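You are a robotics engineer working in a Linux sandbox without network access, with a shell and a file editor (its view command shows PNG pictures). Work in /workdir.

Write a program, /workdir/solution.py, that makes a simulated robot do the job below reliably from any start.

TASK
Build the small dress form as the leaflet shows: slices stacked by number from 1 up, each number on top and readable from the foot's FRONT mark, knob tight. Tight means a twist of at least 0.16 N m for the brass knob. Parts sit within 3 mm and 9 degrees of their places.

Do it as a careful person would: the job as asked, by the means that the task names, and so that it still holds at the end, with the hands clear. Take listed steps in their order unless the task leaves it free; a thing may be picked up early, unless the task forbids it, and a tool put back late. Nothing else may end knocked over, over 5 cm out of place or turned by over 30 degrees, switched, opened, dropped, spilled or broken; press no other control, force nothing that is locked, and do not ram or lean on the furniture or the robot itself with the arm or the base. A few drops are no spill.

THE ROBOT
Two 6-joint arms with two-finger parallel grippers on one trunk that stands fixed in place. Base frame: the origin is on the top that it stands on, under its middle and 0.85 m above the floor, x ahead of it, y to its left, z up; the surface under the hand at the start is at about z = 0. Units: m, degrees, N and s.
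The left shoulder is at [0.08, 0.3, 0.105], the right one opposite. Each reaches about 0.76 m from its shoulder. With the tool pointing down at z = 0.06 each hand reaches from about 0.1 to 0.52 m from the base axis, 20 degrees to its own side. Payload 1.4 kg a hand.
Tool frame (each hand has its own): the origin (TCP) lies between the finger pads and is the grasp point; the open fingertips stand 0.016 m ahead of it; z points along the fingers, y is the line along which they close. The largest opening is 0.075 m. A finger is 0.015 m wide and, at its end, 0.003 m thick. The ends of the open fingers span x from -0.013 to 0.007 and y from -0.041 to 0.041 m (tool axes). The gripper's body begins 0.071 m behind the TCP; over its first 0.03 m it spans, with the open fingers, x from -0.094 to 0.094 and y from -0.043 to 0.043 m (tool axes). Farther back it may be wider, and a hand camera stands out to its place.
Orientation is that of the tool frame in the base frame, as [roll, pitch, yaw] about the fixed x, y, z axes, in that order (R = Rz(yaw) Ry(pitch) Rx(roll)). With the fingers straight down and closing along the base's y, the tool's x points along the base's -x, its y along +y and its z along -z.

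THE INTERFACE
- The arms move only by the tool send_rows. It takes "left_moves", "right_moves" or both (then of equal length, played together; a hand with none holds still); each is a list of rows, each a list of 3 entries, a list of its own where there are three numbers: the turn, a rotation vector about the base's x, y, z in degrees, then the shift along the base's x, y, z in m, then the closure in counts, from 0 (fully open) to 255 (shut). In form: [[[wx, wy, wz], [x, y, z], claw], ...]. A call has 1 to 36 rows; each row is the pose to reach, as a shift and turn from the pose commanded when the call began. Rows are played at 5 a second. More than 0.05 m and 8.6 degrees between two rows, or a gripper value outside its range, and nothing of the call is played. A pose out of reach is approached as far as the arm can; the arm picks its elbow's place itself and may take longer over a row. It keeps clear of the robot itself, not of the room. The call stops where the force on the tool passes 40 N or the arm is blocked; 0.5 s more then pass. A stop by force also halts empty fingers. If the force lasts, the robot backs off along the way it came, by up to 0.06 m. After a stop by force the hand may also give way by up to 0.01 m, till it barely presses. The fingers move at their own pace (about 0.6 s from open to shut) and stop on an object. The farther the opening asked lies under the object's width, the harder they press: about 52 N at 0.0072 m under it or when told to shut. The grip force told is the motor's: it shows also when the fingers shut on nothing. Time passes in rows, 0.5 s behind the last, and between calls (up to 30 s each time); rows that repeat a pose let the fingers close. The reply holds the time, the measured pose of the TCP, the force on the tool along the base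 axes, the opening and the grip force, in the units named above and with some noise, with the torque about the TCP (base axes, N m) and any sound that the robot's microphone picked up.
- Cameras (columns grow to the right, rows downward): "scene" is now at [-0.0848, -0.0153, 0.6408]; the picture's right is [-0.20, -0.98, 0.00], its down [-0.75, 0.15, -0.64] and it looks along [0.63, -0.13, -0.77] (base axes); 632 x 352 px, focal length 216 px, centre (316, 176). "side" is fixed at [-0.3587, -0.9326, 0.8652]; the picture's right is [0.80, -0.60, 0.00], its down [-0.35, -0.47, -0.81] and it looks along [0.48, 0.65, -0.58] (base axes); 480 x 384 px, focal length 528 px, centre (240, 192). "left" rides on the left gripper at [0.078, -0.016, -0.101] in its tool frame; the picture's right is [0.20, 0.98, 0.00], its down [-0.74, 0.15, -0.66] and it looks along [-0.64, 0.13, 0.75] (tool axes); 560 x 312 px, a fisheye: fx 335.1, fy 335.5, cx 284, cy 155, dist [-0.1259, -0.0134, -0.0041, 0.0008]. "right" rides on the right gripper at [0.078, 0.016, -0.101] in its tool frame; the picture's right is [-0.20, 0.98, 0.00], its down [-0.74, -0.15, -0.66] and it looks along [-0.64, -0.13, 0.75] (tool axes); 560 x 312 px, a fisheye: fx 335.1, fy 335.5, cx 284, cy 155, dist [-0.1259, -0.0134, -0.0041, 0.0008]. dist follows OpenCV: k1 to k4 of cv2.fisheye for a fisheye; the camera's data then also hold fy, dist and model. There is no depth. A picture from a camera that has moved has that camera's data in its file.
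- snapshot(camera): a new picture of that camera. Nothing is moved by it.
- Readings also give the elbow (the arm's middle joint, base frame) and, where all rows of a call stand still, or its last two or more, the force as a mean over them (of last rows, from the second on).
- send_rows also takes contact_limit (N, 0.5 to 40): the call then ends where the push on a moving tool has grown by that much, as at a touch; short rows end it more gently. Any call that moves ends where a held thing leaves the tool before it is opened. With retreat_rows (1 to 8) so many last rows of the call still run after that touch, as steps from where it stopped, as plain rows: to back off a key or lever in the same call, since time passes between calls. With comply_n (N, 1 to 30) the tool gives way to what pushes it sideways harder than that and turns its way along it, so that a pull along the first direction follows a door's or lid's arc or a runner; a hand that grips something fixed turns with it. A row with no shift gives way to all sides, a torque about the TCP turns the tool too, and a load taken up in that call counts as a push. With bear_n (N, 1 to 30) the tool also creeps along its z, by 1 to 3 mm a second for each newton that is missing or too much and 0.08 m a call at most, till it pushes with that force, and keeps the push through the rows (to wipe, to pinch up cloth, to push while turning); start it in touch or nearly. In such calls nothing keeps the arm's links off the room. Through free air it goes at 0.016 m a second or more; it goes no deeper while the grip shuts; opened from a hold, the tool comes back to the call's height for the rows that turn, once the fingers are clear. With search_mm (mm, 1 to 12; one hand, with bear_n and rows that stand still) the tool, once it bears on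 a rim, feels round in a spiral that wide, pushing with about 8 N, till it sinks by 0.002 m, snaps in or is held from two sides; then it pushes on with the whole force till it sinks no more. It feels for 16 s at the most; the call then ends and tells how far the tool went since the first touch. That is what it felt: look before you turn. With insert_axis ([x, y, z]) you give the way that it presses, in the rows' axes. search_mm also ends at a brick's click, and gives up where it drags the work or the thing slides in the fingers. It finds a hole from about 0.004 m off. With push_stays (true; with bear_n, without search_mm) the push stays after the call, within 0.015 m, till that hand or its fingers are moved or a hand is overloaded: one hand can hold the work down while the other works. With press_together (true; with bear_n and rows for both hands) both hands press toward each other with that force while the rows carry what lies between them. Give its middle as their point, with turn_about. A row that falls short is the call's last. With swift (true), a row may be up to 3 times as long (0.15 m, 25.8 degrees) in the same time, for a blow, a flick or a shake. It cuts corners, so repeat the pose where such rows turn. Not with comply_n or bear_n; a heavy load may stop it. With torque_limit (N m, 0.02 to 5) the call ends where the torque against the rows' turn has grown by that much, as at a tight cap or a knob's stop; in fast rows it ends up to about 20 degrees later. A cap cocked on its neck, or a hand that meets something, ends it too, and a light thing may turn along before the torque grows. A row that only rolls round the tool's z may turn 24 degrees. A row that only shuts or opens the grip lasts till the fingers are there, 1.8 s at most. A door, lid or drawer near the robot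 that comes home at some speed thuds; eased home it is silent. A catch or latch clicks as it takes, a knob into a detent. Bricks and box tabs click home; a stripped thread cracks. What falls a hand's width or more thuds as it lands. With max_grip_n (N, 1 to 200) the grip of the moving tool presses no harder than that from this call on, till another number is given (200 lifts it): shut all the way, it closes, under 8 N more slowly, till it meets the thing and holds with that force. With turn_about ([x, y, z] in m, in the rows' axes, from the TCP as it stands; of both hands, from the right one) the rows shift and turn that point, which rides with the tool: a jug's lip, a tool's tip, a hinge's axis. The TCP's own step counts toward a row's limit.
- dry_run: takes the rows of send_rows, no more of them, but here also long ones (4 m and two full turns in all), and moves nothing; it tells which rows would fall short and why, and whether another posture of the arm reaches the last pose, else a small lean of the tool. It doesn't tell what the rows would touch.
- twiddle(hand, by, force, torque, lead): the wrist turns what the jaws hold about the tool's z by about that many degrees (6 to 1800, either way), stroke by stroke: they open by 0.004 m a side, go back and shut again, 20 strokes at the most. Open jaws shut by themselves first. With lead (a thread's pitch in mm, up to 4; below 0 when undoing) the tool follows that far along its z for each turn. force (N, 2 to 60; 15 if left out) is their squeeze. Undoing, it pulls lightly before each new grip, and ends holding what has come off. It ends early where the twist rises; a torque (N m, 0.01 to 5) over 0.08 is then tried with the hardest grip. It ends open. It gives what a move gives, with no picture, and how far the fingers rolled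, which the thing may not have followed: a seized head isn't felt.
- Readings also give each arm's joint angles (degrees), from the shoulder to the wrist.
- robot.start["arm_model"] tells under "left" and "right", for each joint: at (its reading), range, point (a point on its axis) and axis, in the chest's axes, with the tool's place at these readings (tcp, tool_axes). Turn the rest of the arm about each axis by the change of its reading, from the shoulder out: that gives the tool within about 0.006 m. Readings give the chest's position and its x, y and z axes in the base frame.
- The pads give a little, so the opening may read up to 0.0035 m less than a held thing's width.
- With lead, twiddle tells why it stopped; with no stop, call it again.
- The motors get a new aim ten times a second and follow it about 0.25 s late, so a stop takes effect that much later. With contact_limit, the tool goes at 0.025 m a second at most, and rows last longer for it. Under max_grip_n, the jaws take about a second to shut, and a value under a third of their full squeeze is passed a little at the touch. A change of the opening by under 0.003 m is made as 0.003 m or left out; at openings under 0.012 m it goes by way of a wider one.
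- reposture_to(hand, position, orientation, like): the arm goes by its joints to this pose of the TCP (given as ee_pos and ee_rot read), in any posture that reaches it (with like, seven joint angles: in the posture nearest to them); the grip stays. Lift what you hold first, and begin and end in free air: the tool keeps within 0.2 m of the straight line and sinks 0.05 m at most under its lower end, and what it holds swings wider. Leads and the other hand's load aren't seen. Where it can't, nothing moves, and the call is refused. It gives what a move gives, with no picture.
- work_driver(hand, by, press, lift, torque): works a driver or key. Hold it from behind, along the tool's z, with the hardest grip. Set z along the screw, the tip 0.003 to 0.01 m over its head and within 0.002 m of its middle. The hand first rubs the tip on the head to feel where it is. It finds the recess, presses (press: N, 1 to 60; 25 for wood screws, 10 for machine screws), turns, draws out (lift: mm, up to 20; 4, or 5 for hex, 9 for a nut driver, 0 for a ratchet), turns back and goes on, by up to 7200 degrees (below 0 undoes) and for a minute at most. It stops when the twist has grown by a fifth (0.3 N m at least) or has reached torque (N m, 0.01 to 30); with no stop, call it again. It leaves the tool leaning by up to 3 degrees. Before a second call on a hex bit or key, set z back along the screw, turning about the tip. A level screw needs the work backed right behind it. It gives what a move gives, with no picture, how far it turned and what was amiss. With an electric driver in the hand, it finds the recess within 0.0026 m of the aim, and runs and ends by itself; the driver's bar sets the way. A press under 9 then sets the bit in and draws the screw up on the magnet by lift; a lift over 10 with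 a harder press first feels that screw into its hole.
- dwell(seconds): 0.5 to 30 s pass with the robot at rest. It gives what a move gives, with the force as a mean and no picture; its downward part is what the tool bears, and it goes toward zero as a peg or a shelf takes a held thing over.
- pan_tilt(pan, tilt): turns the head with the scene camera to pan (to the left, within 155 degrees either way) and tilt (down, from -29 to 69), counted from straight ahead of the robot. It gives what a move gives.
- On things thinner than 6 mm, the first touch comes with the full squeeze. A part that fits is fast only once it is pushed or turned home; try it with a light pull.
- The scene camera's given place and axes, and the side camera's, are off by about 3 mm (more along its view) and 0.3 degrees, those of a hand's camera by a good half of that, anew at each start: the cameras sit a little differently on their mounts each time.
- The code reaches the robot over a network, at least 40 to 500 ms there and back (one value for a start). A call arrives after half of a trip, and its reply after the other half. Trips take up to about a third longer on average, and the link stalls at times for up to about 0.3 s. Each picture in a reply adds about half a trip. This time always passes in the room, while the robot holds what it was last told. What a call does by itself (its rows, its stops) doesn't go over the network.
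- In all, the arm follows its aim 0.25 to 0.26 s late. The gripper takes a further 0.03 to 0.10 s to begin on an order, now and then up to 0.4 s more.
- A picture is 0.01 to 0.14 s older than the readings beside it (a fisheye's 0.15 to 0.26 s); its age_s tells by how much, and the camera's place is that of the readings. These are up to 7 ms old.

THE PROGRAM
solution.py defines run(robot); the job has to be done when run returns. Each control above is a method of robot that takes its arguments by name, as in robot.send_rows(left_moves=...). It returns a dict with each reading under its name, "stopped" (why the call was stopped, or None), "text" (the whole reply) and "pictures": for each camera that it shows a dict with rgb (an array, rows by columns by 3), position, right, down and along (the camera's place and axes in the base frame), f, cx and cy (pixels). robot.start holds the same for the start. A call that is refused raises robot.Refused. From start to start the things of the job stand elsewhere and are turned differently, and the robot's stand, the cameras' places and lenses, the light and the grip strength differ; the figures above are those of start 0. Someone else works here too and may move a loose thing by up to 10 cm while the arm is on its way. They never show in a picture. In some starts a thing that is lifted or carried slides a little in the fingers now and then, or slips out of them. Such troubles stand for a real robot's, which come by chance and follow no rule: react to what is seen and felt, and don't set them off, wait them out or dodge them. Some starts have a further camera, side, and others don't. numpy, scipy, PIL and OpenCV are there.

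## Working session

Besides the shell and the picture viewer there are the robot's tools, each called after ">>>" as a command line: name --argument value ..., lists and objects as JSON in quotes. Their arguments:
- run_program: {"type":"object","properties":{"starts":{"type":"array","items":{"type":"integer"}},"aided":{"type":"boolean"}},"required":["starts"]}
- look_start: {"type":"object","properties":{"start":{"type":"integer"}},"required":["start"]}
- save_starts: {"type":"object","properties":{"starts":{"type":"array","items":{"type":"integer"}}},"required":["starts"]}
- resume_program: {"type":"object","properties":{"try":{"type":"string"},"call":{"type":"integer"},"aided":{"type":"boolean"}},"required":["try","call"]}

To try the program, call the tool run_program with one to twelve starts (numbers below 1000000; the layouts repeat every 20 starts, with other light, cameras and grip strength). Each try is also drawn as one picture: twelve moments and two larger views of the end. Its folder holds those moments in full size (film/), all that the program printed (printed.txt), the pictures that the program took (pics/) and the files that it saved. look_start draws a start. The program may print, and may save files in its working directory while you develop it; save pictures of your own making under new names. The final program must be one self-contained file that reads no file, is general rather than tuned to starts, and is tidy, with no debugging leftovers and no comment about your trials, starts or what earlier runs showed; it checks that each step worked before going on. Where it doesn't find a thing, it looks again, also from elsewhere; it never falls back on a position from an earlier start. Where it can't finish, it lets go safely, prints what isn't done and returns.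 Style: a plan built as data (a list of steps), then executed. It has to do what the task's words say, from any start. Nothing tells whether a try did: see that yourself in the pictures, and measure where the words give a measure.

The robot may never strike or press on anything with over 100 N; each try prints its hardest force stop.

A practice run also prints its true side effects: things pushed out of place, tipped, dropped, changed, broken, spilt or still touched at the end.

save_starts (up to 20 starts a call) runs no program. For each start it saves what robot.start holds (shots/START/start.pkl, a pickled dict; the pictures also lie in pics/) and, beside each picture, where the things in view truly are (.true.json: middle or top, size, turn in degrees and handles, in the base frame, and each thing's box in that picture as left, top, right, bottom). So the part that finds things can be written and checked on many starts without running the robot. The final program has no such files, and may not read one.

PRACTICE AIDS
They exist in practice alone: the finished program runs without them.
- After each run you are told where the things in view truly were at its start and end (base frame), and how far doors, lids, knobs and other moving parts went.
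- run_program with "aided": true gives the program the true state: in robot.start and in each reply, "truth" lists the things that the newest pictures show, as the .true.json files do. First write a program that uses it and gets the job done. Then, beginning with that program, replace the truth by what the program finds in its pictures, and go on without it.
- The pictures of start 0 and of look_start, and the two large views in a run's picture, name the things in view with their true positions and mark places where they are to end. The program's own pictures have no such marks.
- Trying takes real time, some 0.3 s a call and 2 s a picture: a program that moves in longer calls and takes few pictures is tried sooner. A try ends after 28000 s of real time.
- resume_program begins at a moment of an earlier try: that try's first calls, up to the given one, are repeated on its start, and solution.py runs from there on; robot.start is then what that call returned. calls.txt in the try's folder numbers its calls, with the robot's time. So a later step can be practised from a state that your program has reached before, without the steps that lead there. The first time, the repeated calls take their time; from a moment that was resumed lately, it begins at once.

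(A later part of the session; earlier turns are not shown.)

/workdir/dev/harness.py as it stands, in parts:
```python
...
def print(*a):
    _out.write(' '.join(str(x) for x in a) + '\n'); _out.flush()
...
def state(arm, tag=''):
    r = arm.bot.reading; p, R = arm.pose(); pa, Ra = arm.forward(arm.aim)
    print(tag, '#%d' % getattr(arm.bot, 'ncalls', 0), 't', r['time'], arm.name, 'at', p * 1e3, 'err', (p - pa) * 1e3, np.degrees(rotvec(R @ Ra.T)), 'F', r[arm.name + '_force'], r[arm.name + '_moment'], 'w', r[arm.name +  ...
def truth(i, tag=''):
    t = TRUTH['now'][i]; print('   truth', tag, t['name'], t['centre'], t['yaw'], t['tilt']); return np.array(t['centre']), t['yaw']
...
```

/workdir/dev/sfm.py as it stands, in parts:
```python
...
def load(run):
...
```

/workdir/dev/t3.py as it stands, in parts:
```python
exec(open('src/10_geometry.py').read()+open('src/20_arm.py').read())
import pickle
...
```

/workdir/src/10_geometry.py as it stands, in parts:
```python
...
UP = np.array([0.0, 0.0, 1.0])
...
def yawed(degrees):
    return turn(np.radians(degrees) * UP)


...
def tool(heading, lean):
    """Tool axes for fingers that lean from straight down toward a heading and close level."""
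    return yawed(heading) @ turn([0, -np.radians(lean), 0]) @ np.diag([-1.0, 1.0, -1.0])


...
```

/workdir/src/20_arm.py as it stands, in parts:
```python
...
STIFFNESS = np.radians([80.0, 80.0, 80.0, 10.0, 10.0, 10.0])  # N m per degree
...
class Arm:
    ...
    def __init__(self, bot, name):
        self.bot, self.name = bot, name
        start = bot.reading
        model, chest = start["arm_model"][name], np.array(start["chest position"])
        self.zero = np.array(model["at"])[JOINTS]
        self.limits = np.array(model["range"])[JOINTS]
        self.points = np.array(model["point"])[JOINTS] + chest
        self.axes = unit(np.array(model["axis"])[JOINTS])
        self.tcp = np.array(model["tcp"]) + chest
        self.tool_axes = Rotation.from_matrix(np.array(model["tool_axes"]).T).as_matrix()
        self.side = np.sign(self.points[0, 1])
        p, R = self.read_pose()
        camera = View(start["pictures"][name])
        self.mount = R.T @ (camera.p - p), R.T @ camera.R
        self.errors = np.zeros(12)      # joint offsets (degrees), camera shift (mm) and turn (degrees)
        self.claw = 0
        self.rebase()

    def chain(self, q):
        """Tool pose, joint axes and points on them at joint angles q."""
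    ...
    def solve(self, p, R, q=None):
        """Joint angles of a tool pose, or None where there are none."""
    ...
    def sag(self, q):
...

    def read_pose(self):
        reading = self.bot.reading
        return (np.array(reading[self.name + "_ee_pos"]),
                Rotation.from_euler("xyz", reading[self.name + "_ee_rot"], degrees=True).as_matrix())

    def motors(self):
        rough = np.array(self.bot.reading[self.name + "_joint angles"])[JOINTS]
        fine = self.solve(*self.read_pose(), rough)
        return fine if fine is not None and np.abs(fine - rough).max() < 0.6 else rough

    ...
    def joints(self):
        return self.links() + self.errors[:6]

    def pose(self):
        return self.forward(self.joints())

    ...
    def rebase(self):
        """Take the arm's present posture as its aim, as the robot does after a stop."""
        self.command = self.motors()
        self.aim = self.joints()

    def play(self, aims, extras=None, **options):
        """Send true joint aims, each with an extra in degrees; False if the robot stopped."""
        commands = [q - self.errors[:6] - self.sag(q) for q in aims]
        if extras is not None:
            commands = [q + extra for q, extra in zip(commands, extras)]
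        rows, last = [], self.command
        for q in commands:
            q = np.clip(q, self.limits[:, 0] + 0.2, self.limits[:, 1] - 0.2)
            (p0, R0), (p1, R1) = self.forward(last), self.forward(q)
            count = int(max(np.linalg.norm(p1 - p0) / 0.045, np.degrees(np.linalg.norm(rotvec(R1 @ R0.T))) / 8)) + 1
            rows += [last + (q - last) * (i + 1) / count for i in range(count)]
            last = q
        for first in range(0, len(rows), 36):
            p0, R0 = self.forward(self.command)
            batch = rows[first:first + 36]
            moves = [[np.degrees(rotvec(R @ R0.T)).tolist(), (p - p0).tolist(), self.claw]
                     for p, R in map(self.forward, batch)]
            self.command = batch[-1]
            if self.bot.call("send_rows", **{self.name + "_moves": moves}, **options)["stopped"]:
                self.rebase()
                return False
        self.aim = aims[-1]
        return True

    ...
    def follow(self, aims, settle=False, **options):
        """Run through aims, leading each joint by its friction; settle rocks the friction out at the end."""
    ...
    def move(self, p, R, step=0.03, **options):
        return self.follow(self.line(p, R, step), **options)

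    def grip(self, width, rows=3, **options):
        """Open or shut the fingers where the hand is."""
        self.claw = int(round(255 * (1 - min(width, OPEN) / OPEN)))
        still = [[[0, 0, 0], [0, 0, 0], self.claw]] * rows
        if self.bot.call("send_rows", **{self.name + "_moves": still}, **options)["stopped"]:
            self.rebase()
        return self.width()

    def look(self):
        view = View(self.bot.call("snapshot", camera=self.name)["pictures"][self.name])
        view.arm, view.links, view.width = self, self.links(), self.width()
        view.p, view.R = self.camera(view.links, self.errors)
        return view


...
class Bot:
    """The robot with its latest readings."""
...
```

```bash
cd /workdir && cat runs/005_start13/out.txt; ls runs/005_start13 runs/005_start13/pics; tail -n 120 solution.py; cat dev/show.py
```

```text
   truth  dress form foot [0.274, -0.029, 0.018] -84.0 0
   truth  square spine [0.39, -0.427, 0.142] -90.0 0
 #2 t 8.8 left at [244.59  61.76  98.31] err [ 0.59  0.76 -1.69] [ 0.27 -0.    0.32] F [0.3, 0.7, -1.2] [-0.02, 0.0, -0.01] w 0.075 0.1
 #4 t 10.9 right at [ 358.52 -290.26  170.61] err [-1.48 -0.26  0.61] [ 0.06 -0.01  0.18] F [2.1, 0.1, 1.6] [0.0, 0.07, 0.05] w 0.075 0.0
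 #5 t 12.8 right at [ 298.19 -328.71  171.21] err [-1.81  1.29  1.21] [-0.14 -0.26 -0.29] F [2.0, 1.1, 1.4] [-0.01, 0.04, -0.04] w 0.075 0.1
 #6 t 18.6 right at [ 311.54 -425.5   147.62] err [-0.46  1.5  -2.38] [0.34 0.11 0.09] F [0.5, 0.3, -0.1] [-0.01, -0.02, 0.0] w 0.075 0.0
 #8 t 25.1 right at [ 381.37 -426.45  148.58] err [-0.63  0.55 -1.42] [0.02 0.22 0.1 ] F [-0.6, 0.9, -0.4] [0.03, 0.0, 0.05] w 0.075 0.0
   !! note 10 left_mean force : [-0.24, 0.2, -0.46]
   !! note 10 right_mean force : [-0.67, 0.4, -0.05]
gripped #10 t 27.6 right at [ 381.85 -422.95  148.43] err [-0.15  4.05 -1.57] [0.67 0.1  0.74] F [-0.1, 1.2, -0.5] [0.02, -0.03, 0.02] w 0.0114 57.0
   truth  square spine [0.39, -0.43, 0.142] -90.0 1
lifted #12 t 31.8 right at [ 379.89 -421.94  210.12] err [-2.11  5.06 -9.88] [1.49 1.39 0.52] F [-0.8, 1.5, -3.2] [-0.01, -0.02, 0.01] w 0.0114 56.6
   truth  square spine [0.387, -0.428, 0.203] -91.0 2
settled #14 t 37.4 right at [ 379.18 -424.62  208.89] err [ -2.82   2.38 -11.11] [ 1.04  1.88 -0.24] F [-0.1, 0.6, -1.5] [-0.02, 0.04, -0.02] w 0.0114 57.2
   truth  square spine [0.386, -0.432, 0.202] -91.0 2
over #17 t 47.2 right at [273.37 -38.54 192.  ] err [-1.46 -1.59 -8.  ] [-1.23  1.09 -0.31] F [0.1, -0.7, -1.7] [0.0, -0.02, 0.03] w 0.0114 56.6
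   truth  square spine [0.278, -0.031, 0.183] 4.0 2
over #20 t 53.0 right at [274.19 -37.47 200.63] err [-2.11 -2.1  -7.37] [-1.21  0.89 -0.37] F [-0.3, -0.5, -1.1] [0.0, 0.0, 0.02] w 0.0114 57.3
   truth  square spine [0.279, -0.03, 0.192] 4.0 2
over #23 t 58.9 right at [275.06 -36.41 200.9 ] err [-1.89 -1.55 -6.47] [-1.12  1.05 -0.3 ] F [1.0, 0.2, -2.2] [0.02, 0.0, 0.0] w 0.0114 56.8
   truth  square spine [0.279, -0.029, 0.192] 4.0 2
down #26 t 65.7 right at [275.68 -36.77 186.59] err [-1.27 -1.92 -5.77] [-1.1   0.91 -0.28] F [-0.8, -0.3, -1.7] [-0.01, 0.01, -0.02] w 0.0114 56.8
   truth  square spine [0.28, -0.029, 0.178] 4.0 2
   truth  dress form foot [0.274, -0.029, 0.018] -84.0 0
down #29 t 72.1 right at [276.01 -35.8  178.23] err [-0.94 -0.94 -4.14] [-0.75  0.62 -0.19] F [0.3, -0.1, -0.4] [0.03, -0.02, -0.01] w 0.0114 56.8
   truth  square spine [0.281, -0.028, 0.17] 4.0 2
   truth  dress form foot [0.274, -0.029, 0.018] -84.0 0
down #32 t 78.5 right at [277.6  -33.07 177.78] err [0.65 1.79 5.41] [ 1.05 -0.55  0.25] F [1.1, 0.8, 1.1] [0.01, -0.02, -0.01] w 0.0114 56.7
   truth  square spine [0.282, -0.025, 0.17] 5.0 2
   truth  dress form foot [0.274, -0.029, 0.018] -84.0 0
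down #35 t 84.9 right at [278.2  -31.28 177.17] err [ 1.25  3.57 14.8 ] [ 2.52 -1.45  0.67] F [-1.5, -0.4, 3.1] [-0.05, 0.06, 0.0] w 0.0114 56.9
   truth  square spine [0.282, -0.023, 0.17] 5.0 3
   truth  dress form foot [0.274, -0.029, 0.018] -84.0 0
down #38 t 91.3 right at [277.67 -27.91 176.61] err [ 0.72  6.95 24.24] [ 4.28 -2.13  1.28] F [-0.5, -1.5, 7.3] [-0.16, 0.13, -0.02] w 0.0114 57.6
   truth  square spine [0.282, -0.02, 0.17] 5.0 4
   truth  dress form foot [0.274, -0.029, 0.018] -84.0 0
runs/005_start13:
calls.txt
film
film.png
log.pkl
out.txt
pics
printed.txt
solution.py

runs/005_start13/pics:
000_left.json
000_left.png
000_right.json
000_right.png
000_scene.json
000_scene.png
000_side.json
000_side.png
004_left.json
004_left.png
009_right.json
009_right.png
012_right.json
012_right.png
014_right.json
014_right.png
017_right.json
017_right.png
020_right.json
020_right.png
024_right.json
024_right.png
025_left.json
025_left.png
028_right.json
028_right.png
029_left.json
029_left.png
032_right.json
032_right.png
033_left.json
033_left.png
036_right.json
036_right.png
037_left.json
037_left.png
040_right.json
040_right.png
041_left.json
041_left.png
044_right.json
044_right.png
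045_left.json
045_left.png
048_right.json
048_right.png
049_left.json
049_left.png
052_right.json
052_right.png
053_left.json
053_left.png
        count = int(max(np.linalg.norm(p - p0) / step, np.linalg.norm(spin) * 0.22 / step)) + 1
        aims = []
        for share in np.arange(1, count + 1) / count:
            q = self.solve(p0 + (p - p0) * share, turn(spin * share) @ R0, q)
            if q is None:
                raise Trouble("the %s hand cannot reach" % self.name)
            aims.append(q)
        return aims

    def follow(self, aims, settle=False, **options):
        """Run through aims, leading each joint by its friction; settle rocks the friction out at the end."""
        lead, extras, last = np.zeros(6), [], self.aim
        for q in aims:
            lead = np.clip(lead + (q - last) * 6, -FRICTION, FRICTION)
            extras.append(lead)
            last = q
        aims, extras = aims + [last] * 2, extras + [0.85 * lead, 0.7 * lead]
        if settle:
            rocking = [(-1) ** (i // 2) * size * ROCKING for i, size in enumerate(np.linspace(1.3, 0.55, 18))]
            extras += rocking + [np.zeros(6)]
            aims += [last] * (len(rocking) + 1)
        return self.play(aims, extras, **options)

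    def move(self, p, R, step=0.03, **options):
        return self.follow(self.line(p, R, step), **options)

    def grip(self, width, rows=3, **options):
        """Open or shut the fingers where the hand is."""
        self.claw = int(round(255 * (1 - min(width, OPEN) / OPEN)))
        still = [[[0, 0, 0], [0, 0, 0], self.claw]] * rows
        if self.bot.call("send_rows", **{self.name + "_moves": still}, **options)["stopped"]:
            self.rebase()
        return self.width()

    def look(self):
        view = View(self.bot.call("snapshot", camera=self.name)["pictures"][self.name])
        view.arm, view.links, view.width = self, self.links(), self.width()
        view.p, view.R = self.camera(view.links, self.errors)
        return view


class Trouble(Exception):
    """A step did not work."""


class Bot:
    """The robot with its latest readings."""

    def __init__(self, robot):
        self.robot, self.reading = robot, robot.start
        self.left, self.right = Arm(self, "left"), Arm(self, "right")

    def call(self, control, **arguments):
        reply = getattr(self.robot, control)(**arguments)
        if "left_ee_pos" in reply:
            self.reading = reply
        return reply


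# ---- development harness (not part of the final program)
import pickle, time, traceback
np.set_printoptions(precision=2, suppress=True, linewidth=220)
_out = open('out.txt', 'w'); LOG = []; TRUTH = {}
def print(*a):
    _out.write(' '.join(str(x) for x in a) + '\n'); _out.flush()
_call = Bot.call
def _logged(self, control, **kw):
    r = _call(self, control, **kw); self.ncalls = getattr(self, 'ncalls', 0) + 1
    if 'truth' in r: TRUTH['now'] = r['truth']
    if r.get('stopped'): print('   !! stop', self.ncalls, r['stopped'])
    for k in r:
        if k not in self.robot.start and k not in ('taken', 'truth') and 'joints allow' not in k: print('   !! note', self.ncalls, k, ':', str(r[k])[:200])
    LOG.append(('call', self.ncalls, control, {k: v for k, v in r.items() if k not in ('pictures', 'text')}))
    return r
Bot.call = _logged
_look = Arm.look
def _looked(self):
    v = _look(self)
    LOG.append(('view', self.bot.ncalls, self.name, dict(links=v.links, width=v.width, errors=self.errors.copy(), p=v.p, R=v.R, f=v.f, centre=v.centre, dist=v.dist)))
    return v
Arm.look = _looked
def state(arm, tag=''):
    r = arm.bot.reading; p, R = arm.pose(); pa, Ra = arm.forward(arm.aim)
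    print(tag, '#%d' % getattr(arm.bot, 'ncalls', 0), 't', r['time'], arm.name, 'at', p * 1e3, 'err', (p - pa) * 1e3, np.degrees(rotvec(R @ Ra.T)), 'F', r[arm.name + '_force'], r[arm.name + '_moment'], 'w', r[arm.name + '_gripper_width'], r[arm.name + '_grasp_force'])
def truth(i, tag=''):
    t = TRUTH['now'][i]; print('   truth', tag, t['name'], t['centre'], t['yaw'], t['tilt']); return np.array(t['centre']), t['yaw']
def guarded(f):
    def run(robot):
        TRUTH['now'] = robot.start.get('truth')
        LOG.append(('start', {k: v for k, v in robot.start.items()}))
        try: f(robot)
        except Exception: print(traceback.format_exc())
        finally: pickle.dump(LOG, open('log.pkl', 'wb'))
    return run
CAL = {13: ([-1.4, 0.48, 0.17, 3.35, -0.69, -4.16, -1.8, 0.79, 2.12, 0.03, -0.05, 0.11], [1.76, 0.8, -0.87, 0.61, 0.94, -0.05, -1.27, -0.38, -0.45, -0.01, -0.11, 0.03]),
       10: ([1.43, 0.7, -0.87, -1.61, 1.35, 0.84, 1.37, -1.39, -2.31, 0.09, -0.22, 0.1], [-0.37, 0.36, -0.11, -0.02, 1.99, 0.86, 0.75, 1.27, -2.46, 0.04, -0.15, -0.09])}
@guarded
def run(robot):
    b = Bot(robot); L, R = b.left, b.right
    L.errors[:], R.errors[:] = CAL[13]; L.rebase(); R.rebase()
    foot, fyaw = truth(0); sp, syaw = truth(1); foot[2] = sp[2] = 0
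    L.move(np.array([0.33, 0.25, 0.18]), tool(0, 15))
    L.move(foot + [-0.03, 0.09, 0.10], tool(-70, 20), settle=True); state(L); L.look()
    R.move(np.array([0.36, -0.29, 0.17]), tool(0, 15)); state(R)
    R.move(np.array([0.30, -0.33, 0.17]), tool(0, 40)); state(R)
    H = tool(0, 62); g = sp + [-0.008, 0, 0.15]
    R.move(g + [-0.07, 0, 0], H, settle=True); state(R); R.look()
    R.move(g, H, step=0.012, settle=True); state(R); R.look()
    R.grip(0, rows=5); state(R, 'gripped'); R.look(); truth(1)
    R.move(g + [0, 0, 0.07], H, step=0.005); state(R, 'lifted'); R.look(); truth(1)
    R.follow([R.aim], settle=True); state(R, 'settled'); R.look(); truth(1)
    H = tool(fyaw + 180, 62); off = yawed(fyaw + 180) @ [-0.008, 0, 0]
    R.move(np.array([0.33, -0.25, 0.22]), tool(30, 62)); 
    R.move(foot + off + [0, 0, 0.20], H, settle=True); state(R, 'over'); R.look(); truth(1); L.look()
    for i in range(2):
        e = R.pose()[0] - (foot + off + [0, 0, 0.20])
        R.move(R.forward(R.aim)[0] - e, H, settle=True); state(R, 'over'); R.look(); truth(1); L.look()
    p = R.forward(R.aim)[0]
    for dz in (0.015, 0.025, 0.035, 0.045, 0.055):
        R.move(p - dz * UP, H, step=0.003, settle=True); state(R, 'down'); R.look(); truth(1); truth(0); L.look()
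import sys,glob
from PIL import Image, ImageDraw
# show.py run cols scale first last [crop]
run,cols,scale,a,b=sys.argv[1],int(sys.argv[2]),float(sys.argv[3]),int(sys.argv[4]),int(sys.argv[5])
crop=tuple(map(int,sys.argv[6].split(','))) if len(sys.argv)>6 else (0,0,560,312)
fs=sorted([f for f in glob.glob(run+'/pics/*.png') if not f.split('/')[-1].startswith('000')],key=lambda f:int(f.split('/')[-1].split('_')[0]))
print(len(fs)); fs=fs[a:b]
w,h=int((crop[2]-crop[0])*scale),int((crop[3]-crop[1])*scale)
W=Image.new('RGB',(w*cols,h*((len(fs)+cols-1)//cols)))
for i,f in enumerate(fs):
    im=Image.open(f)
    im=(im.rotate(180).crop(crop) if ('left' in f.split('/')[-1] or 'right' in f.split('/')[-1]) else im).resize((w,h),Image.LANCZOS)
    ImageDraw.Draw(im).text((3,3),f'{a+i} '+f.split('/')[-1][:-4],fill='red'); W.paste(im,(w*(i%cols),h*(i//cols)))
W.save('tmp/m0.png')
```

```bash
cd /workdir && python3 dev/show.py runs/005_start13 3 1.0 0 12
```

```text
22
```

View /workdir/tmp/m0.png

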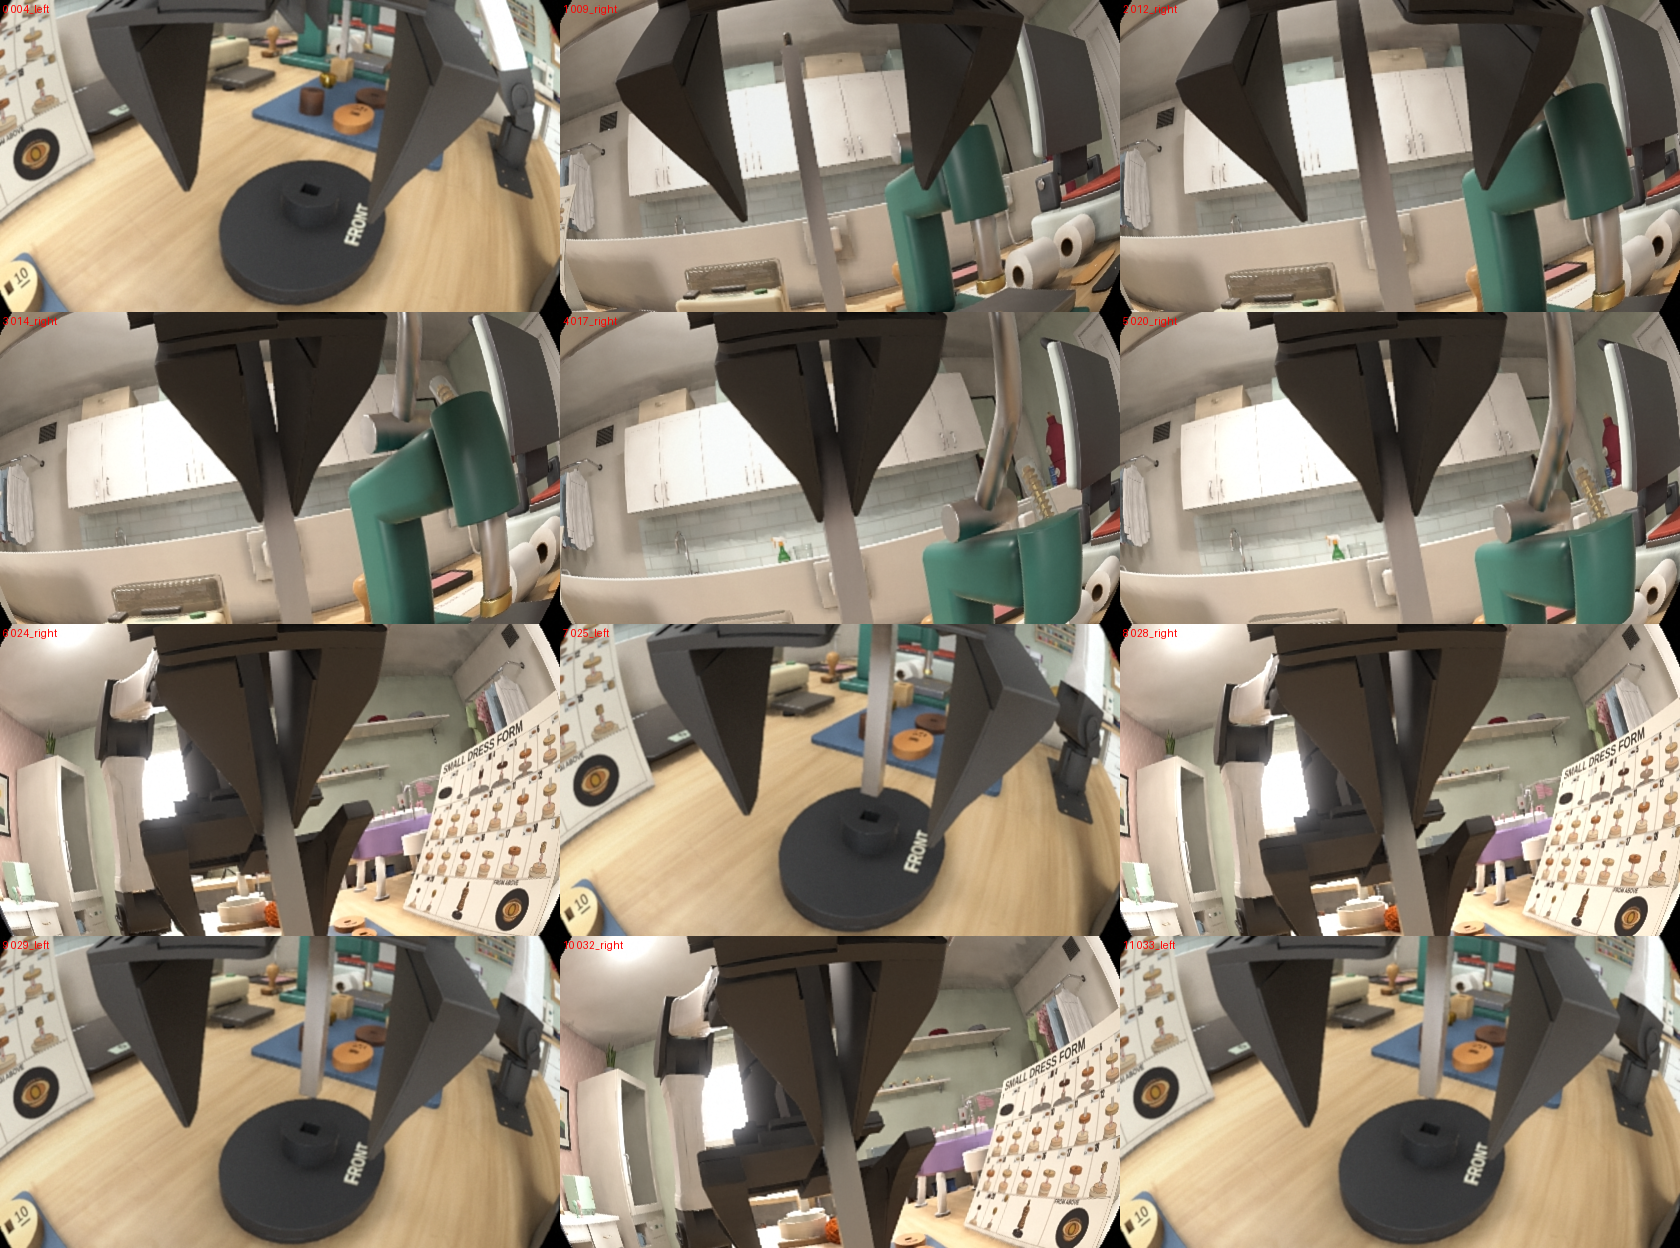

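View /workdir/runs/005_start13/film.png

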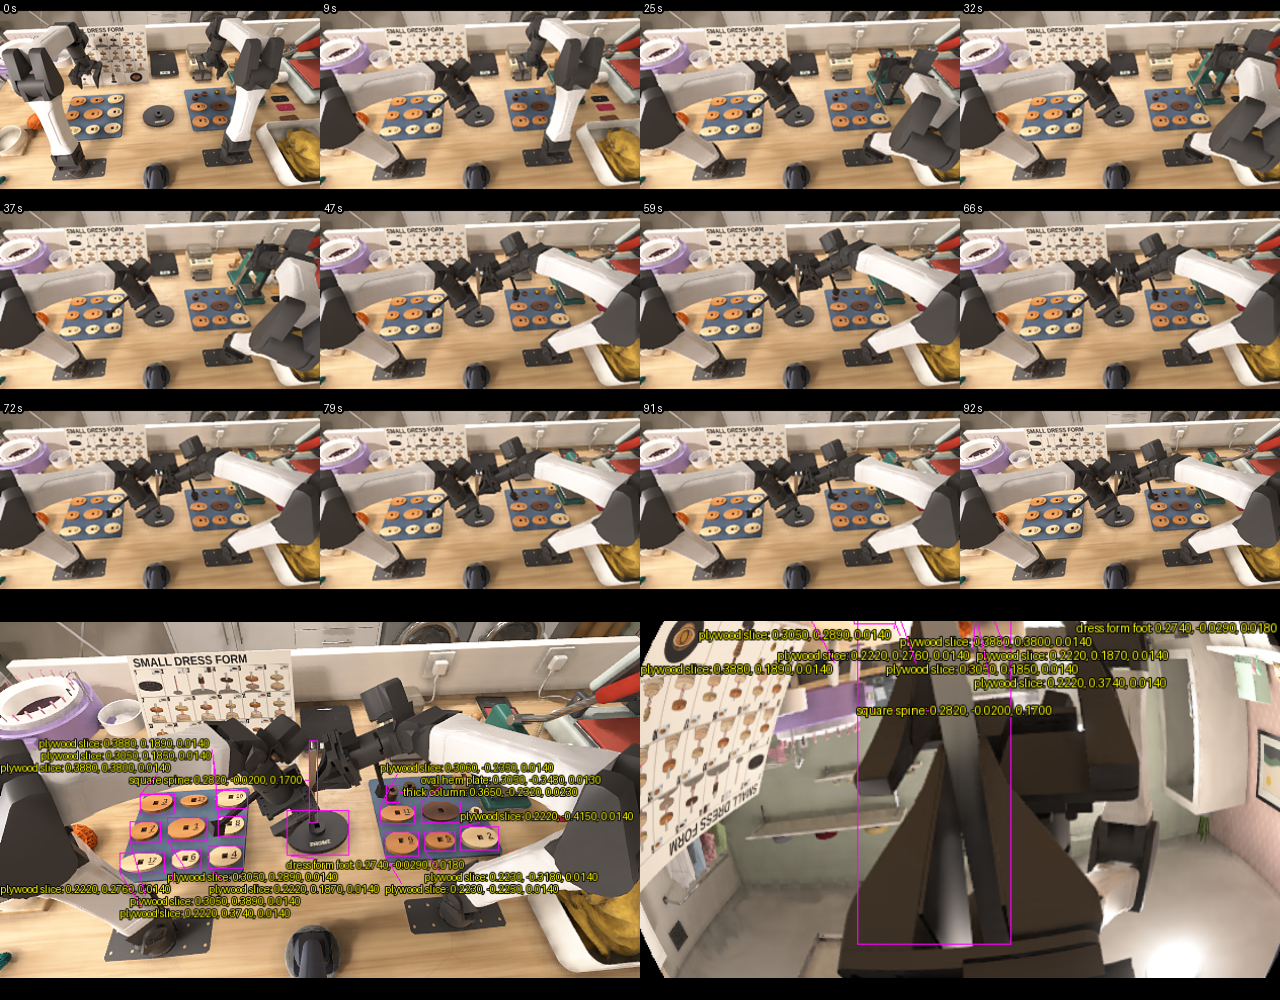

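```bash
cd /workdir && cat dev/sfm.py dev/fit2.py; cat runs/005_start13/calls.txt | cut -c1-200 | head -50
```

```text
import sys; sys.path.insert(0,'dev')
from kin import *; from cam import *
import pickle, scipy.sparse as sp, scipy.sparse.linalg as spl
np.set_printoptions(precision=2,suppress=True,linewidth=200)
def load(run):
    L=pickle.load(open(run+'/log.pkl','rb')); V=[]
    K={h:Kin(L[0][1],h) for h in('left','right')}
    for tag,o,x in L[1:]:
        for h,pic in o.get('pictures',{}).items():
            if h in K:
                l=x['last']; p=np.array(l[h+'_ee_pos']); R=rot('xyz',l[h+'_ee_rot'])
                q=K[h].ik(p,R,np.array(l[h+'_joint angles'])[JOINTS])
                V.append(dict(h=h,cam=Cam(pic),p=p,R=R,q=q,qc=x['qc'][h],tag=tag,w=l[h+'_gripper_width']))
    return L,K,V
def skew(v):
    K=np.zeros(v.shape[:-1]+(3,3)); K[...,0,1]=-v[...,2];K[...,0,2]=v[...,1];K[...,1,0]=v[...,2];K[...,1,2]=-v[...,0];K[...,2,0]=-v[...,1];K[...,2,1]=v[...,0]; return K
def sfm(V):
    sift=cv2.SIFT_create(1500,contrastThreshold=0.015)
    masks={}
    for h in ('left','right'):
        ims=[v['cam'].rgb.max(2) for v in V if v['h']==h]
        if ims: masks[h]=cv2.erode((np.percentile(ims,60,axis=0)>105).astype(np.uint8),np.ones((9,9),np.uint8))
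    for v in V:
        g=cv2.cvtColor(v['cam'].rgb,cv2.COLOR_RGB2GRAY)
        kp,de=sift.detectAndCompute(g,masks[v['h']])
        v['uv']=np.array([k.pt for k in kp])-0.25; de=np.sqrt(de/de.sum(1,keepdims=True)); v['de']=de; v['ray']=v['cam'].rays_local(v['uv'])
    par={}
    def find(a):
        while par.setdefault(a,a)!=a: par[a]=par[par[a]]; a=par[a]
        return a
    for i,a in enumerate(V):
        for j,b in enumerate(V[:i]):
            if a['cam'].R[:,2]@b['cam'].R[:,2]<0.5: continue
            S=a['de']@b['de'].T; m=S.argmax(1); s=np.sort(S,1)[:,-2:]; D=np.sqrt(np.maximum(2-2*s,0))
            ok=(D[:,1]<0.75*D[:,0])&(S.argmax(0)[m]==np.arange(len(m)))
            ia=np.nonzero(ok)[0]; ib=m[ok]
            if len(ia)<15: continue
            ra=a['ray'][ia]; rb=b['ray'][ib]
            E,inl=cv2.findEssentialMat(ra[:,:2]/ra[:,2:],rb[:,:2]/rb[:,2:],np.eye(3),cv2.USAC_ACCURATE,0.999,1.0/335)
            if E is None or E.shape!=(3,3) or inl.sum()<14: continue
            _,R,t,inl2=cv2.recoverPose(E,ra[:,:2]/ra[:,2:],rb[:,:2]/rb[:,2:],np.eye(3),mask=inl.copy())
            if np.degrees(np.linalg.norm(rotvec(R@(b['cam'].R.T@a['cam'].R).T)))>12: continue
            for x,y in zip(ia[inl[:,0]>0],ib[inl[:,0]>0]): par[find((i,x))]=find((j,y))
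    T={}
    for a in list(par): T.setdefault(find(a),[]).append(a)
    T=[t for t in T.values() if len(t)>=3 and len({i for i,_ in t})==len(t)]
    ci=np.array([i for t in T for i,_ in t]); pi=np.array([n for n,t in enumerate(T) for _ in t]); ray=np.array([V[i]['ray'][k] for t in T for i,k in t])
    P=np.array([v['cam'].p for v in V]); R=np.array([v['cam'].R for v in V]); P0=P.copy(); R0=R.copy()
    d=np.einsum('nij,nj->ni',R[ci],ray); M=np.eye(3)-d[:,:,None]*d[:,None,:]
    A=np.zeros((len(T),3,3)); b=np.zeros((len(T),3)); np.add.at(A,pi,M); np.add.at(b,pi,np.einsum('nij,nj->ni',M,P[ci]))
    g=np.zeros((len(T),3)); np.add.at(g,pi,P[ci]+0.6*d); g/=np.bincount(pi)[:,None]
    X=np.linalg.solve(A+3e-3*np.eye(3),(b+3e-3*g)[...,None])[...,0]
    e1=np.cross(ray,[0,1,0.]); e1/=np.linalg.norm(e1,axis=1)[:,None]; B=np.stack([e1,np.cross(ray,e1)],1)
    n=len(V); N=len(ci)
    for it in range(45):
        Y=X[pi]-P[ci]; r=np.linalg.norm(Y,axis=1); u=Y/r[:,None]
        BR=B@R[ci].transpose(0,2,1)
        res=np.einsum('nij,nj->ni',BR,u)*335
        JX=BR@(np.eye(3)-u[:,:,None]*u[:,None,:])/r[:,None,None]*335
        Jw=BR@skew(u)*335
        c=max(0.5,30*0.8**it); e=np.linalg.norm(res,axis=1); w=np.sqrt(1/(1+(e/c)**2))/0.4*(np.einsum('nij,nj,ni->n',R[ci],ray,u)>0)
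        Jc=np.concatenate([-JX,Jw],2)*w[:,None,None]; JXw=JX*w[:,None,None]; rw=res*w[:,None]
        rows=np.arange(2*N).reshape(N,2,1)
        Ac=sp.csr_matrix((Jc.ravel(),(np.broadcast_to(rows,(N,2,6)).ravel(),np.broadcast_to(ci[:,None,None]*6+np.arange(6),(N,2,6)).ravel())),shape=(2*N,6*n))
        Ap=sp.csr_matrix((JXw.ravel(),(np.broadcast_to(rows,(N,2,3)).ravel(),np.broadcast_to(pi[:,None,None]*3+np.arange(3),(N,2,3)).ravel())),shape=(2*N,3*len(T)))
        H=np.zeros((len(T),3,3)); np.add.at(H,pi,JXw.transpose(0,2,1)@JXw)
        dist=np.linalg.norm(X-P.mean(0),axis=1)
        Hi=np.linalg.inv(H+np.eye(3)*(30/dist**2)[:,None,None]); Hi=sp.block_diag(Hi,format='csr')
        W=Ac.T@Ap; pw=np.tile([1/0.02]*3+[1/0.1]*3,n)**2
        pr=np.concatenate([np.r_[P[i]-P0[i],rotvec(R[i]@R0[i].T)] for i in range(n)])
        gc=Ac.T@rw.ravel()+pw*pr; gp=Ap.T@rw.ravel()
        S=(Ac.T@Ac-W@Hi@W.T).toarray()+np.diag(pw)
        dc=-np.linalg.solve(S,gc-W@(Hi@gp)); dp=-Hi@(gp+W.T@dc)
        X+=dp.reshape(-1,3); dc=dc.reshape(-1,6); P+=dc[:,:3]; R=np.array([turn(x)@r for x,r in zip(dc[:,3:],R)])
    print('tracks',len(T),'obs',N,'median res',np.median(e),'inl',(e<1).mean())
    cnt=np.bincount(ci[e<1],minlength=n)
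    for i,v in enumerate(V): v['P']=P[i]; v['Rc']=R[i]; v['n']=cnt[i]
    return X
if __name__=='__main__':
    for run in sys.argv[1:]:
        L,K,V=load(run); X=sfm(V)
        pickle.dump((L[0][1],[{k:v[k] for k in('h','p','R','q','qc','P','Rc','n','cam')} for v in V],X),open(run+'/sfm.pkl','wb'))
        for v in V[::8]: print(v['h'],v['n'],v['q'],(v['P']-v['cam'].p)*1e3,np.degrees(rotvec(v['Rc']@v['cam'].R.T)))
import sys; sys.path.insert(0,'dev')
from fitmodel import *
runs=['runs/004_start13','runs/004_start10','runs/004_start8']
D=[]
for ri,run in enumerate(runs):
    st,V,X=pickle.load(open(run+'/sfm.pkl','rb'))
    K={h:Kin(st,h) for h in('left','right')}
    for hi,h in enumerate(K):
        W=[v for v in V if v['h']==h]
        for a,b in zip(W[1:],W[:-1]): a['dq']=a['q']-b['q']
        W=[v for v in W[3:] if v['n']>110]
        D.append(dict(ri=ri,k=K[h],q=np.array([v['q'] for v in W]),s=np.array([np.clip(v['dq']/0.5,-1,1) for v in W]),e=np.array([v['qc']-v['q'] for v in W]),g=np.array([grav(K[h],v['q']) for v in W]),
          P=np.array([v['P'] for v in W]),Rc=np.array([v['Rc'] for v in W]),mp=W[0]['R'].T@(W[0]['cam'].p-W[0]['p']),mR=W[0]['R'].T@W[0]['cam'].R))
def fkn(k,Q):
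    n=len(Q); R=np.tile(np.eye(3),(n,1,1)); t=np.zeros((n,3))
    for j in range(6):
        r=Rot.from_rotvec(np.radians(Q[:,j]-k.at[j])[:,None]*k.ax[j]).as_matrix()
        t=t+np.einsum('nij,nj->ni',R,k.pt[j]-r@k.pt[j]); R=R@r
    return R@k.tcp+t,R@k.R
def go(feats):
    nf=len(feats)
    def res(x,raw=False):
        C=x[:6*nf].reshape(nf,6); Gs=x[6*nf:6*nf+21].reshape(3,7); U=x[6*nf+21:].reshape(6,12); r=[]
        for d,u in zip(D,U):
            g=Gs[d['ri']]; G=turn(np.radians(g[3:6]))
            p,R=fkn(d['k'],d['q']+u[:6]+sum(c*f(d) for c,f in zip(C,feats.values())))
            pc=p+R@(d['mp']+u[6:9]*1e-3); Rc=R@turn(np.radians(u[9:]))@d['mR']
            r.append(np.c_[(pc-((1+g[6]/100)*(d['P']-[.3,0,.1])@G.T+[.3,0,.1]+g[:3]*1e-3))*1e3,Rot.from_matrix(Rc@(G@d['Rc']).transpose(0,2,1)).as_rotvec(degrees=True)])
        r=np.vstack(r)
        if raw: return r
        return np.r_[(r/[.4,.4,.4,.07,.07,.07]).ravel(),(U/([2]*6+[2]*3+[.2]*3)).ravel(),C.ravel()/1]
    s=least_squares(res,np.zeros(6*nf+21+72),loss='soft_l1',max_nfev=25); r=res(s.x,True)
    print('cost %.0f'%s.cost,'mad',1.48*np.median(np.abs(r),0))
    for n,c in zip(feats,s.x[:6*nf].reshape(nf,6)): print('   ',n,np.round(c,3).tolist())
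    return s.x
F=dict(g=lambda d:d['g'],s=lambda d:d['s'],e=lambda d:d['e'],sg=lambda d:np.tanh(d['g']/0.05),free=lambda d:d['s']*np.exp(-(d['g']/0.1)**2),sin=lambda d:np.sin(np.radians(d['q'])),cos=lambda d:np.cos(np.radians(d['q'])))
for names in (['g'],['g','e'],['g','s','e'],['g','s','sg'],['g','s','sg','free','sin','cos'],['g','s']):
    x=go({n:F[n] for n in names})
print(x[12+21:].reshape(6,12)); print(x[12:33].reshape(3,7)); print(np.vstack([d['g'] for d in D]).mean(0),np.vstack([d['g'] for d in D]).std(0))
1 1.9 s send_rows
2 8.8 s send_rows
3 9.1 s snapshot
4 10.9 s send_rows
5 12.8 s send_rows
6 18.6 s send_rows
7 18.8 s snapshot
8 25.1 s send_rows
9 25.3 s snapshot
10 27.6 s send_rows
11 27.8 s snapshot
12 31.8 s send_rows
13 32.2 s snapshot
14 37.4 s send_rows
15 37.6 s snapshot
16 40.2 s send_rows
17 47.2 s send_rows
18 47.4 s snapshot
19 47.8 s snapshot
20 53.0 s send_rows
21 53.2 s snapshot
22 53.6 s snapshot
23 58.9 s send_rows
24 59.1 s snapshot
25 59.4 s snapshot
26 65.7 s send_rows
27 65.9 s snapshot
28 66.3 s snapshot
29 72.1 s send_rows
30 72.3 s snapshot
31 72.7 s snapshot
32 78.5 s send_rows
33 78.7 s snapshot
34 79.0 s snapshot
35 84.9 s send_rows
36 85.1 s snapshot
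37 85.5 s snapshot
38 91.3 s send_rows
39 91.5 s snapshot
40 91.9 s snapshot
```

```bash
cd /workdir && cat > dev/lib.py <<'EOF'
# loads the program's sources for offline work
import pickle, glob, sys, json, os
import numpy as np
np.set_printoptions(precision=2, suppress=True, linewidth=220)
for _f in sorted(glob.glob('/workdir/src/*.py')):
    exec(compile(open(_f).read(), _f, 'exec'), globals())
class FakeRobot:
    def __init__(s, start): s.start = start
def fakebot(n):
    return Bot(FakeRobot(pickle.load(open('/workdir/shots/%d/start.pkl' % n, 'rb'))))
EOF
cat > dev/t4.py <<'EOF'
from lib import *
L=pickle.load(open('runs/005_start13/log.pkl','rb'))
b=Bot(FakeRobot(L[0][1])); R=b.right
print(R.limits, R.axes, R.points, R.tcp, R.zero)
CAL=[1.76, 0.8, -0.87, 0.61, 0.94, -0.05, -1.27, -0.38, -0.45, -0.01, -0.11, 0.03]
R.errors[:]=CAL
foot=np.array([.274,-.029,0]); 
for e in L[1:]:
    if e[0]=='call' and e[2]=='send_rows':
        b.reading=e[3]; q=R.motors(); p,Rr,ax,pt=R.chain(q)
        J=np.vstack([np.cross(ax,p-pt).T,ax.T])
        W=np.r_[e[3]['right_force'],e[3]['right_moment']]
        print(e[1],q,'tau',J.T@W,'Jz',J[2])
EOF
PYTHONPATH=dev python3 dev/t4.py
```

```text
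Traceback (most recent call last):
  File "/workdir/dev/t4.py", line 1, in <module>
    from lib import *
  File "/workdir/dev/lib.py", line 6, in <module>
    exec(compile(open(_f).read(), _f, 'exec'), globals())
    ~~~~^^^^^^^^^^^^^^^^^^^^^^^^^^^^^^^^^^^^^^^^^^^^^^^^^
  File "/workdir/src/10_geometry.py", line 1, in <module>
    import cv2
ModuleNotFoundError: No module named 'cv2'
```

```bash
cd /workdir && echo $PYTHONPATH; python3 dev/t4.py
```

```text
[[-148.  173.]
 [ -88.  118.]
 [   2.  175.]
 [ -88.   88.]
 [   2.  178.]
 [-118.  118.]] [[ 0.    0.    1.  ]
 [-0.01  1.    0.  ]
 [-0.01  1.    0.  ]
 [-0.01  1.    0.  ]
 [-1.   -0.01  0.01]
 [-0.01  0.02 -1.  ]] [[ 0.06 -0.3   0.06]
 [ 0.08 -0.3   0.1 ]
 [ 0.19 -0.3   0.34]
 [ 0.45 -0.3   0.36]
 [ 0.48 -0.3   0.29]
 [ 0.44 -0.3   0.25]] [ 0.4  -0.29  0.12] [ 0.56 25.56 73.76 81.19 89.02  1.04]
1 [ 0.58 25.5  73.86 81.11 88.99  1.07] tau [-0.19  0.36  0.16 -0.12  0.08 -0.05] Jz [ 0.   -0.32 -0.21  0.05 -0.    0.  ]
2 [ 0.58 25.5  73.86 81.11 88.99  1.07] tau [ 0.01 -0.27 -0.16  0.1  -0.   -0.01] Jz [ 0.   -0.32 -0.21  0.05 -0.    0.  ]
4 [ 0.02  1.25 91.58 70.85 89.52  1.75] tau [ 0.07 -0.23 -0.78 -0.48 -0.03 -0.04] Jz [ 0.   -0.28 -0.27 -0.03 -0.    0.  ]
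5 [-11.57 -34.5  124.42  48.95  83.01  -7.27] tau [ 0.29 -0.15 -0.74 -0.5  -0.2   0.07] Jz [-0.   -0.22 -0.37 -0.12 -0.01  0.  ]
6 [-46.97 -36.21 141.96  20.29  50.02 -25.17] tau [ 0.14  0.01 -0.   -0.03 -0.07  0.  ] Jz [-0.   -0.25 -0.4  -0.15 -0.05 -0.  ]
8 [-34.69 -22.63 136.01   7.9   60.29 -17.01] tau [ 0.26  0.09  0.38  0.24 -0.16  0.04] Jz [-0.   -0.32 -0.42 -0.17 -0.04 -0.  ]
10 [-34.55 -22.65 136.09   7.93  59.65 -16.73] tau [ 0.39  0.11  0.34  0.19 -0.2   0.06] Jz [-0.   -0.32 -0.42 -0.17 -0.04  0.  ]
12 [-34.52 -22.94 121.21  24.57  59.85 -16.59] tau [ 0.38  0.81  1.51  0.74 -0.09  0.05] Jz [-0.   -0.31 -0.42 -0.17 -0.04  0.  ]
14 [-34.5  -22.87 121.12  24.76  60.76 -16.7 ] tau [0.16 0.45 0.7  0.34 0.   0.02] Jz [-0.   -0.31 -0.42 -0.17 -0.04  0.  ]
16 [ -6.32 -39.46 127.58  34.43  59.09 -17.86] tau [-0.31 -0.17 -0.57 -0.4   0.15 -0.11] Jz [ 0.   -0.24 -0.41 -0.17 -0.04  0.  ]
17 [ 29.48 -11.92 113.73  39.71  36.43 -44.88] tau [-0.15  0.46  0.62  0.19  0.21 -0.03] Jz [ 0.   -0.3  -0.35 -0.1  -0.09  0.  ]
20 [ 29.63 -11.74 111.69  41.25  36.62 -44.7 ] tau [-0.01  0.28  0.47  0.2   0.08  0.01] Jz [ 0.   -0.3  -0.35 -0.1  -0.09  0.  ]
23 [ 29.64 -11.39 111.39  41.21  36.47 -44.61] tau [-0.21  0.75  0.61  0.04  0.29 -0.05] Jz [ 0.   -0.3  -0.35 -0.1  -0.09  0.  ]
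26 [ 29.56 -11.44 114.68  38.03  36.44 -44.82] tau [0.12 0.45 0.76 0.33 0.09 0.05] Jz [ 0.   -0.3  -0.35 -0.1  -0.09  0.  ]
29 [ 29.6  -11.49 116.86  35.39  36.31 -44.73] tau [-0.11  0.1   0.07 -0.03  0.07 -0.03] Jz [ 0.   -0.3  -0.35 -0.1  -0.09 -0.  ]
32 [ 29.48 -11.94 118.58  32.08  35.32 -44.55] tau [-0.12 -0.25 -0.66 -0.36 -0.   -0.07] Jz [ 0.   -0.3  -0.36 -0.11 -0.09 -0.  ]
35 [ 29.36 -12.34 120.1   29.38  34.39 -44.44] tau [ 0.31 -0.98 -0.77 -0.01 -0.43  0.12] Jz [ 0.   -0.3  -0.36 -0.11 -0.09 -0.  ]
38 [ 29.41 -12.71 121.83  25.98  33.18 -43.81] tau [-0.22 -2.12 -2.25 -0.44 -0.54  0.15] Jz [ 0.   -0.3  -0.36 -0.11 -0.09 -0.  ]
```

```bash
cd /workdir && cat >> dev/t4.py <<'EOF'
for q,err in (([-34.5,-22.87,121.12,24.76,60.76,-16.7],[-2.82,2.38,-11.11,1.04,1.88,-.24]),([29.64,-11.39,111.39,41.21,36.47,-44.61],[-1.89,-1.55,-6.47,-1.12,1.05,-.3]),([29.41,-12.71,121.83,25.98,33.18,-43.81],[.72,6.95,24.24,4.28,-2.13,1.28]),([-34.69,-22.63,136.01,7.9,60.29,-17.01],[-.63,.55,-1.42,.02,.22,.1])):
    p,Rr,ax,pt=R.chain(np.array(q)+CAL[:6]); J=np.vstack([np.cross(ax,p-pt).T,ax.T])
    dq=np.degrees(np.linalg.solve(J,np.r_[np.array(err[:3])*1e-3,np.radians(err[3:])]))
    print('dq',dq,'Jz',J[2],'dq/Jz',dq/J[2])
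EOF
python3 dev/t4.py | tail -4
```

```text
dq [0.3  0.34 0.9  0.8  0.53 0.2 ] Jz [-0.   -0.32 -0.42 -0.17 -0.04  0.  ] dq/Jz [  -inf  -1.07  -2.17  -4.87 -14.03 430.91]
dq [0.17 0.25 0.53 0.55 0.61 0.19] Jz [ 0.   -0.3  -0.35 -0.1  -0.09  0.  ] dq/Jz [   inf  -0.84  -1.51  -5.55  -6.85 498.71]
dq [-0.12 -1.44 -1.14 -2.63 -2.81  1.41] Jz [ 0.   -0.31 -0.36 -0.11 -0.09 -0.  ] dq/Jz [   -inf    4.65    3.14   23.53   32.54 -555.34]
dq [ 0.03 -0.01  0.15  0.12 -0.   -0.14] Jz [-0.   -0.32 -0.42 -0.17 -0.04 -0.  ] dq/Jz [  -inf   0.02  -0.36  -0.69   0.04 469.41]/workdir/dev/t4.py:17: RuntimeWarning: divide by zero encountered in divide
  print('dq',dq,'Jz',J[2],'dq/Jz',dq/J[2])
```

```bash
cd /workdir && python3 - <<'EOF'
s=open('src/20_arm.py').read()
s=s.replace("""        self.claw = 0
        self.rebase()
""","""        self.claw = 0
        self.push = np.zeros(6)         # force (N) and torque (N m) that the tool is to exert
        self.rebase()
""")
s=s.replace("""    def read_pose(self):""","""    def jacobian(self, q):
        p, _, axes, points = self.chain(q)
        return np.vstack([np.cross(axes, p - points).T, axes.T])

    def read_pose(self):""")
s=s.replace("commands = [q - self.errors[:6] - self.sag(q) for q in aims]","commands = [q - self.errors[:6] - self.sag(q) + self.push @ self.jacobian(q) / STIFFNESS for q in aims]")
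open('src/20_arm.py','w').write(s)
s=open('dev/harness.py').read()
s=s.replace("[1.76, 0.8, -0.87","[0.61, 0.8, -0.87").replace("([-1.4, 0.48","([-2.55, 0.48")
s+='''
def exact(arm, p, R, tol=0.0008, tries=3, step=0.03):
    arm.move(p, R, step=step, settle=True); q = arm.aim.copy(); bias = np.zeros(6)
    for i in range(tries):
        if np.linalg.norm(arm.pose()[0] - p) < tol: break
        bias += 0.8 * (q - arm.joints())
        arm.follow([q + bias], settle=True)
    return bias
'''
open('dev/harness.py','w').write(s)
EOF
cat src/10_geometry.py src/20_arm.py dev/harness.py - > solution.py <<'EOF'
@guarded
def run(robot):
    b = Bot(robot); L, R = b.left, b.right
    L.errors[:], R.errors[:] = CAL[13]; L.rebase(); R.rebase()
    foot, fyaw = truth(0); sp, syaw = truth(1); foot[2] = sp[2] = 0
    L.move(np.array([0.33, 0.25, 0.18]), tool(0, 15))
    L.move(foot + [-0.02, 0.06, 0.07], tool(-70, 20), settle=True); state(L); L.look()
    R.move(np.array([0.36, -0.29, 0.17]), tool(0, 15))
    R.move(np.array([0.30, -0.33, 0.17]), tool(0, 40))
    H = tool(0, 62); g = sp + [-0.008, 0, 0.11]
    R.move(g + [-0.07, 0, 0], H)
    exact(R, g, H, step=0.012); state(R); R.look()
    R.grip(0, rows=5); state(R, 'gripped'); R.look(); truth(1)
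    R.push[2] = 1.05
    R.move(g + [0, 0, 0.07], H, step=0.005, settle=True); state(R, 'lifted'); R.look(); truth(1)
    H = tool(fyaw + 180, 62); off = yawed(fyaw + 180) @ [-0.008, 0, 0]
    R.move(np.array([0.33, -0.25, 0.19]), tool(30, 62))
    p = foot + off + [0, 0, 0.144]
    R.move(p + 0.03 * UP, H)
    exact(R, p, H); state(R, 'over'); R.look(); s, _ = truth(1); L.look()
    for dz in (0.008, 0.016, 0.024, 0.032, 0.04, 0.048):
        R.move(p - dz * UP, H, step=0.003, settle=True); state(R, 'down'); L.look(); truth(1); truth(0)
    for f in (-2, -5, -10, 0):
        R.push[2] = f; R.follow([R.joints()], settle=True); state(R, 'push %g' % f); L.look(); truth(1); truth(0)
    R.grip(0.05); state(R, 'open'); L.look(); truth(1); truth(0)
    R.move(R.pose()[0] + yawed(fyaw + 180) @ [-0.06, 0, 0.02], H); R.look(); truth(1); truth(0)
EOF
```

```text
(no output)
```

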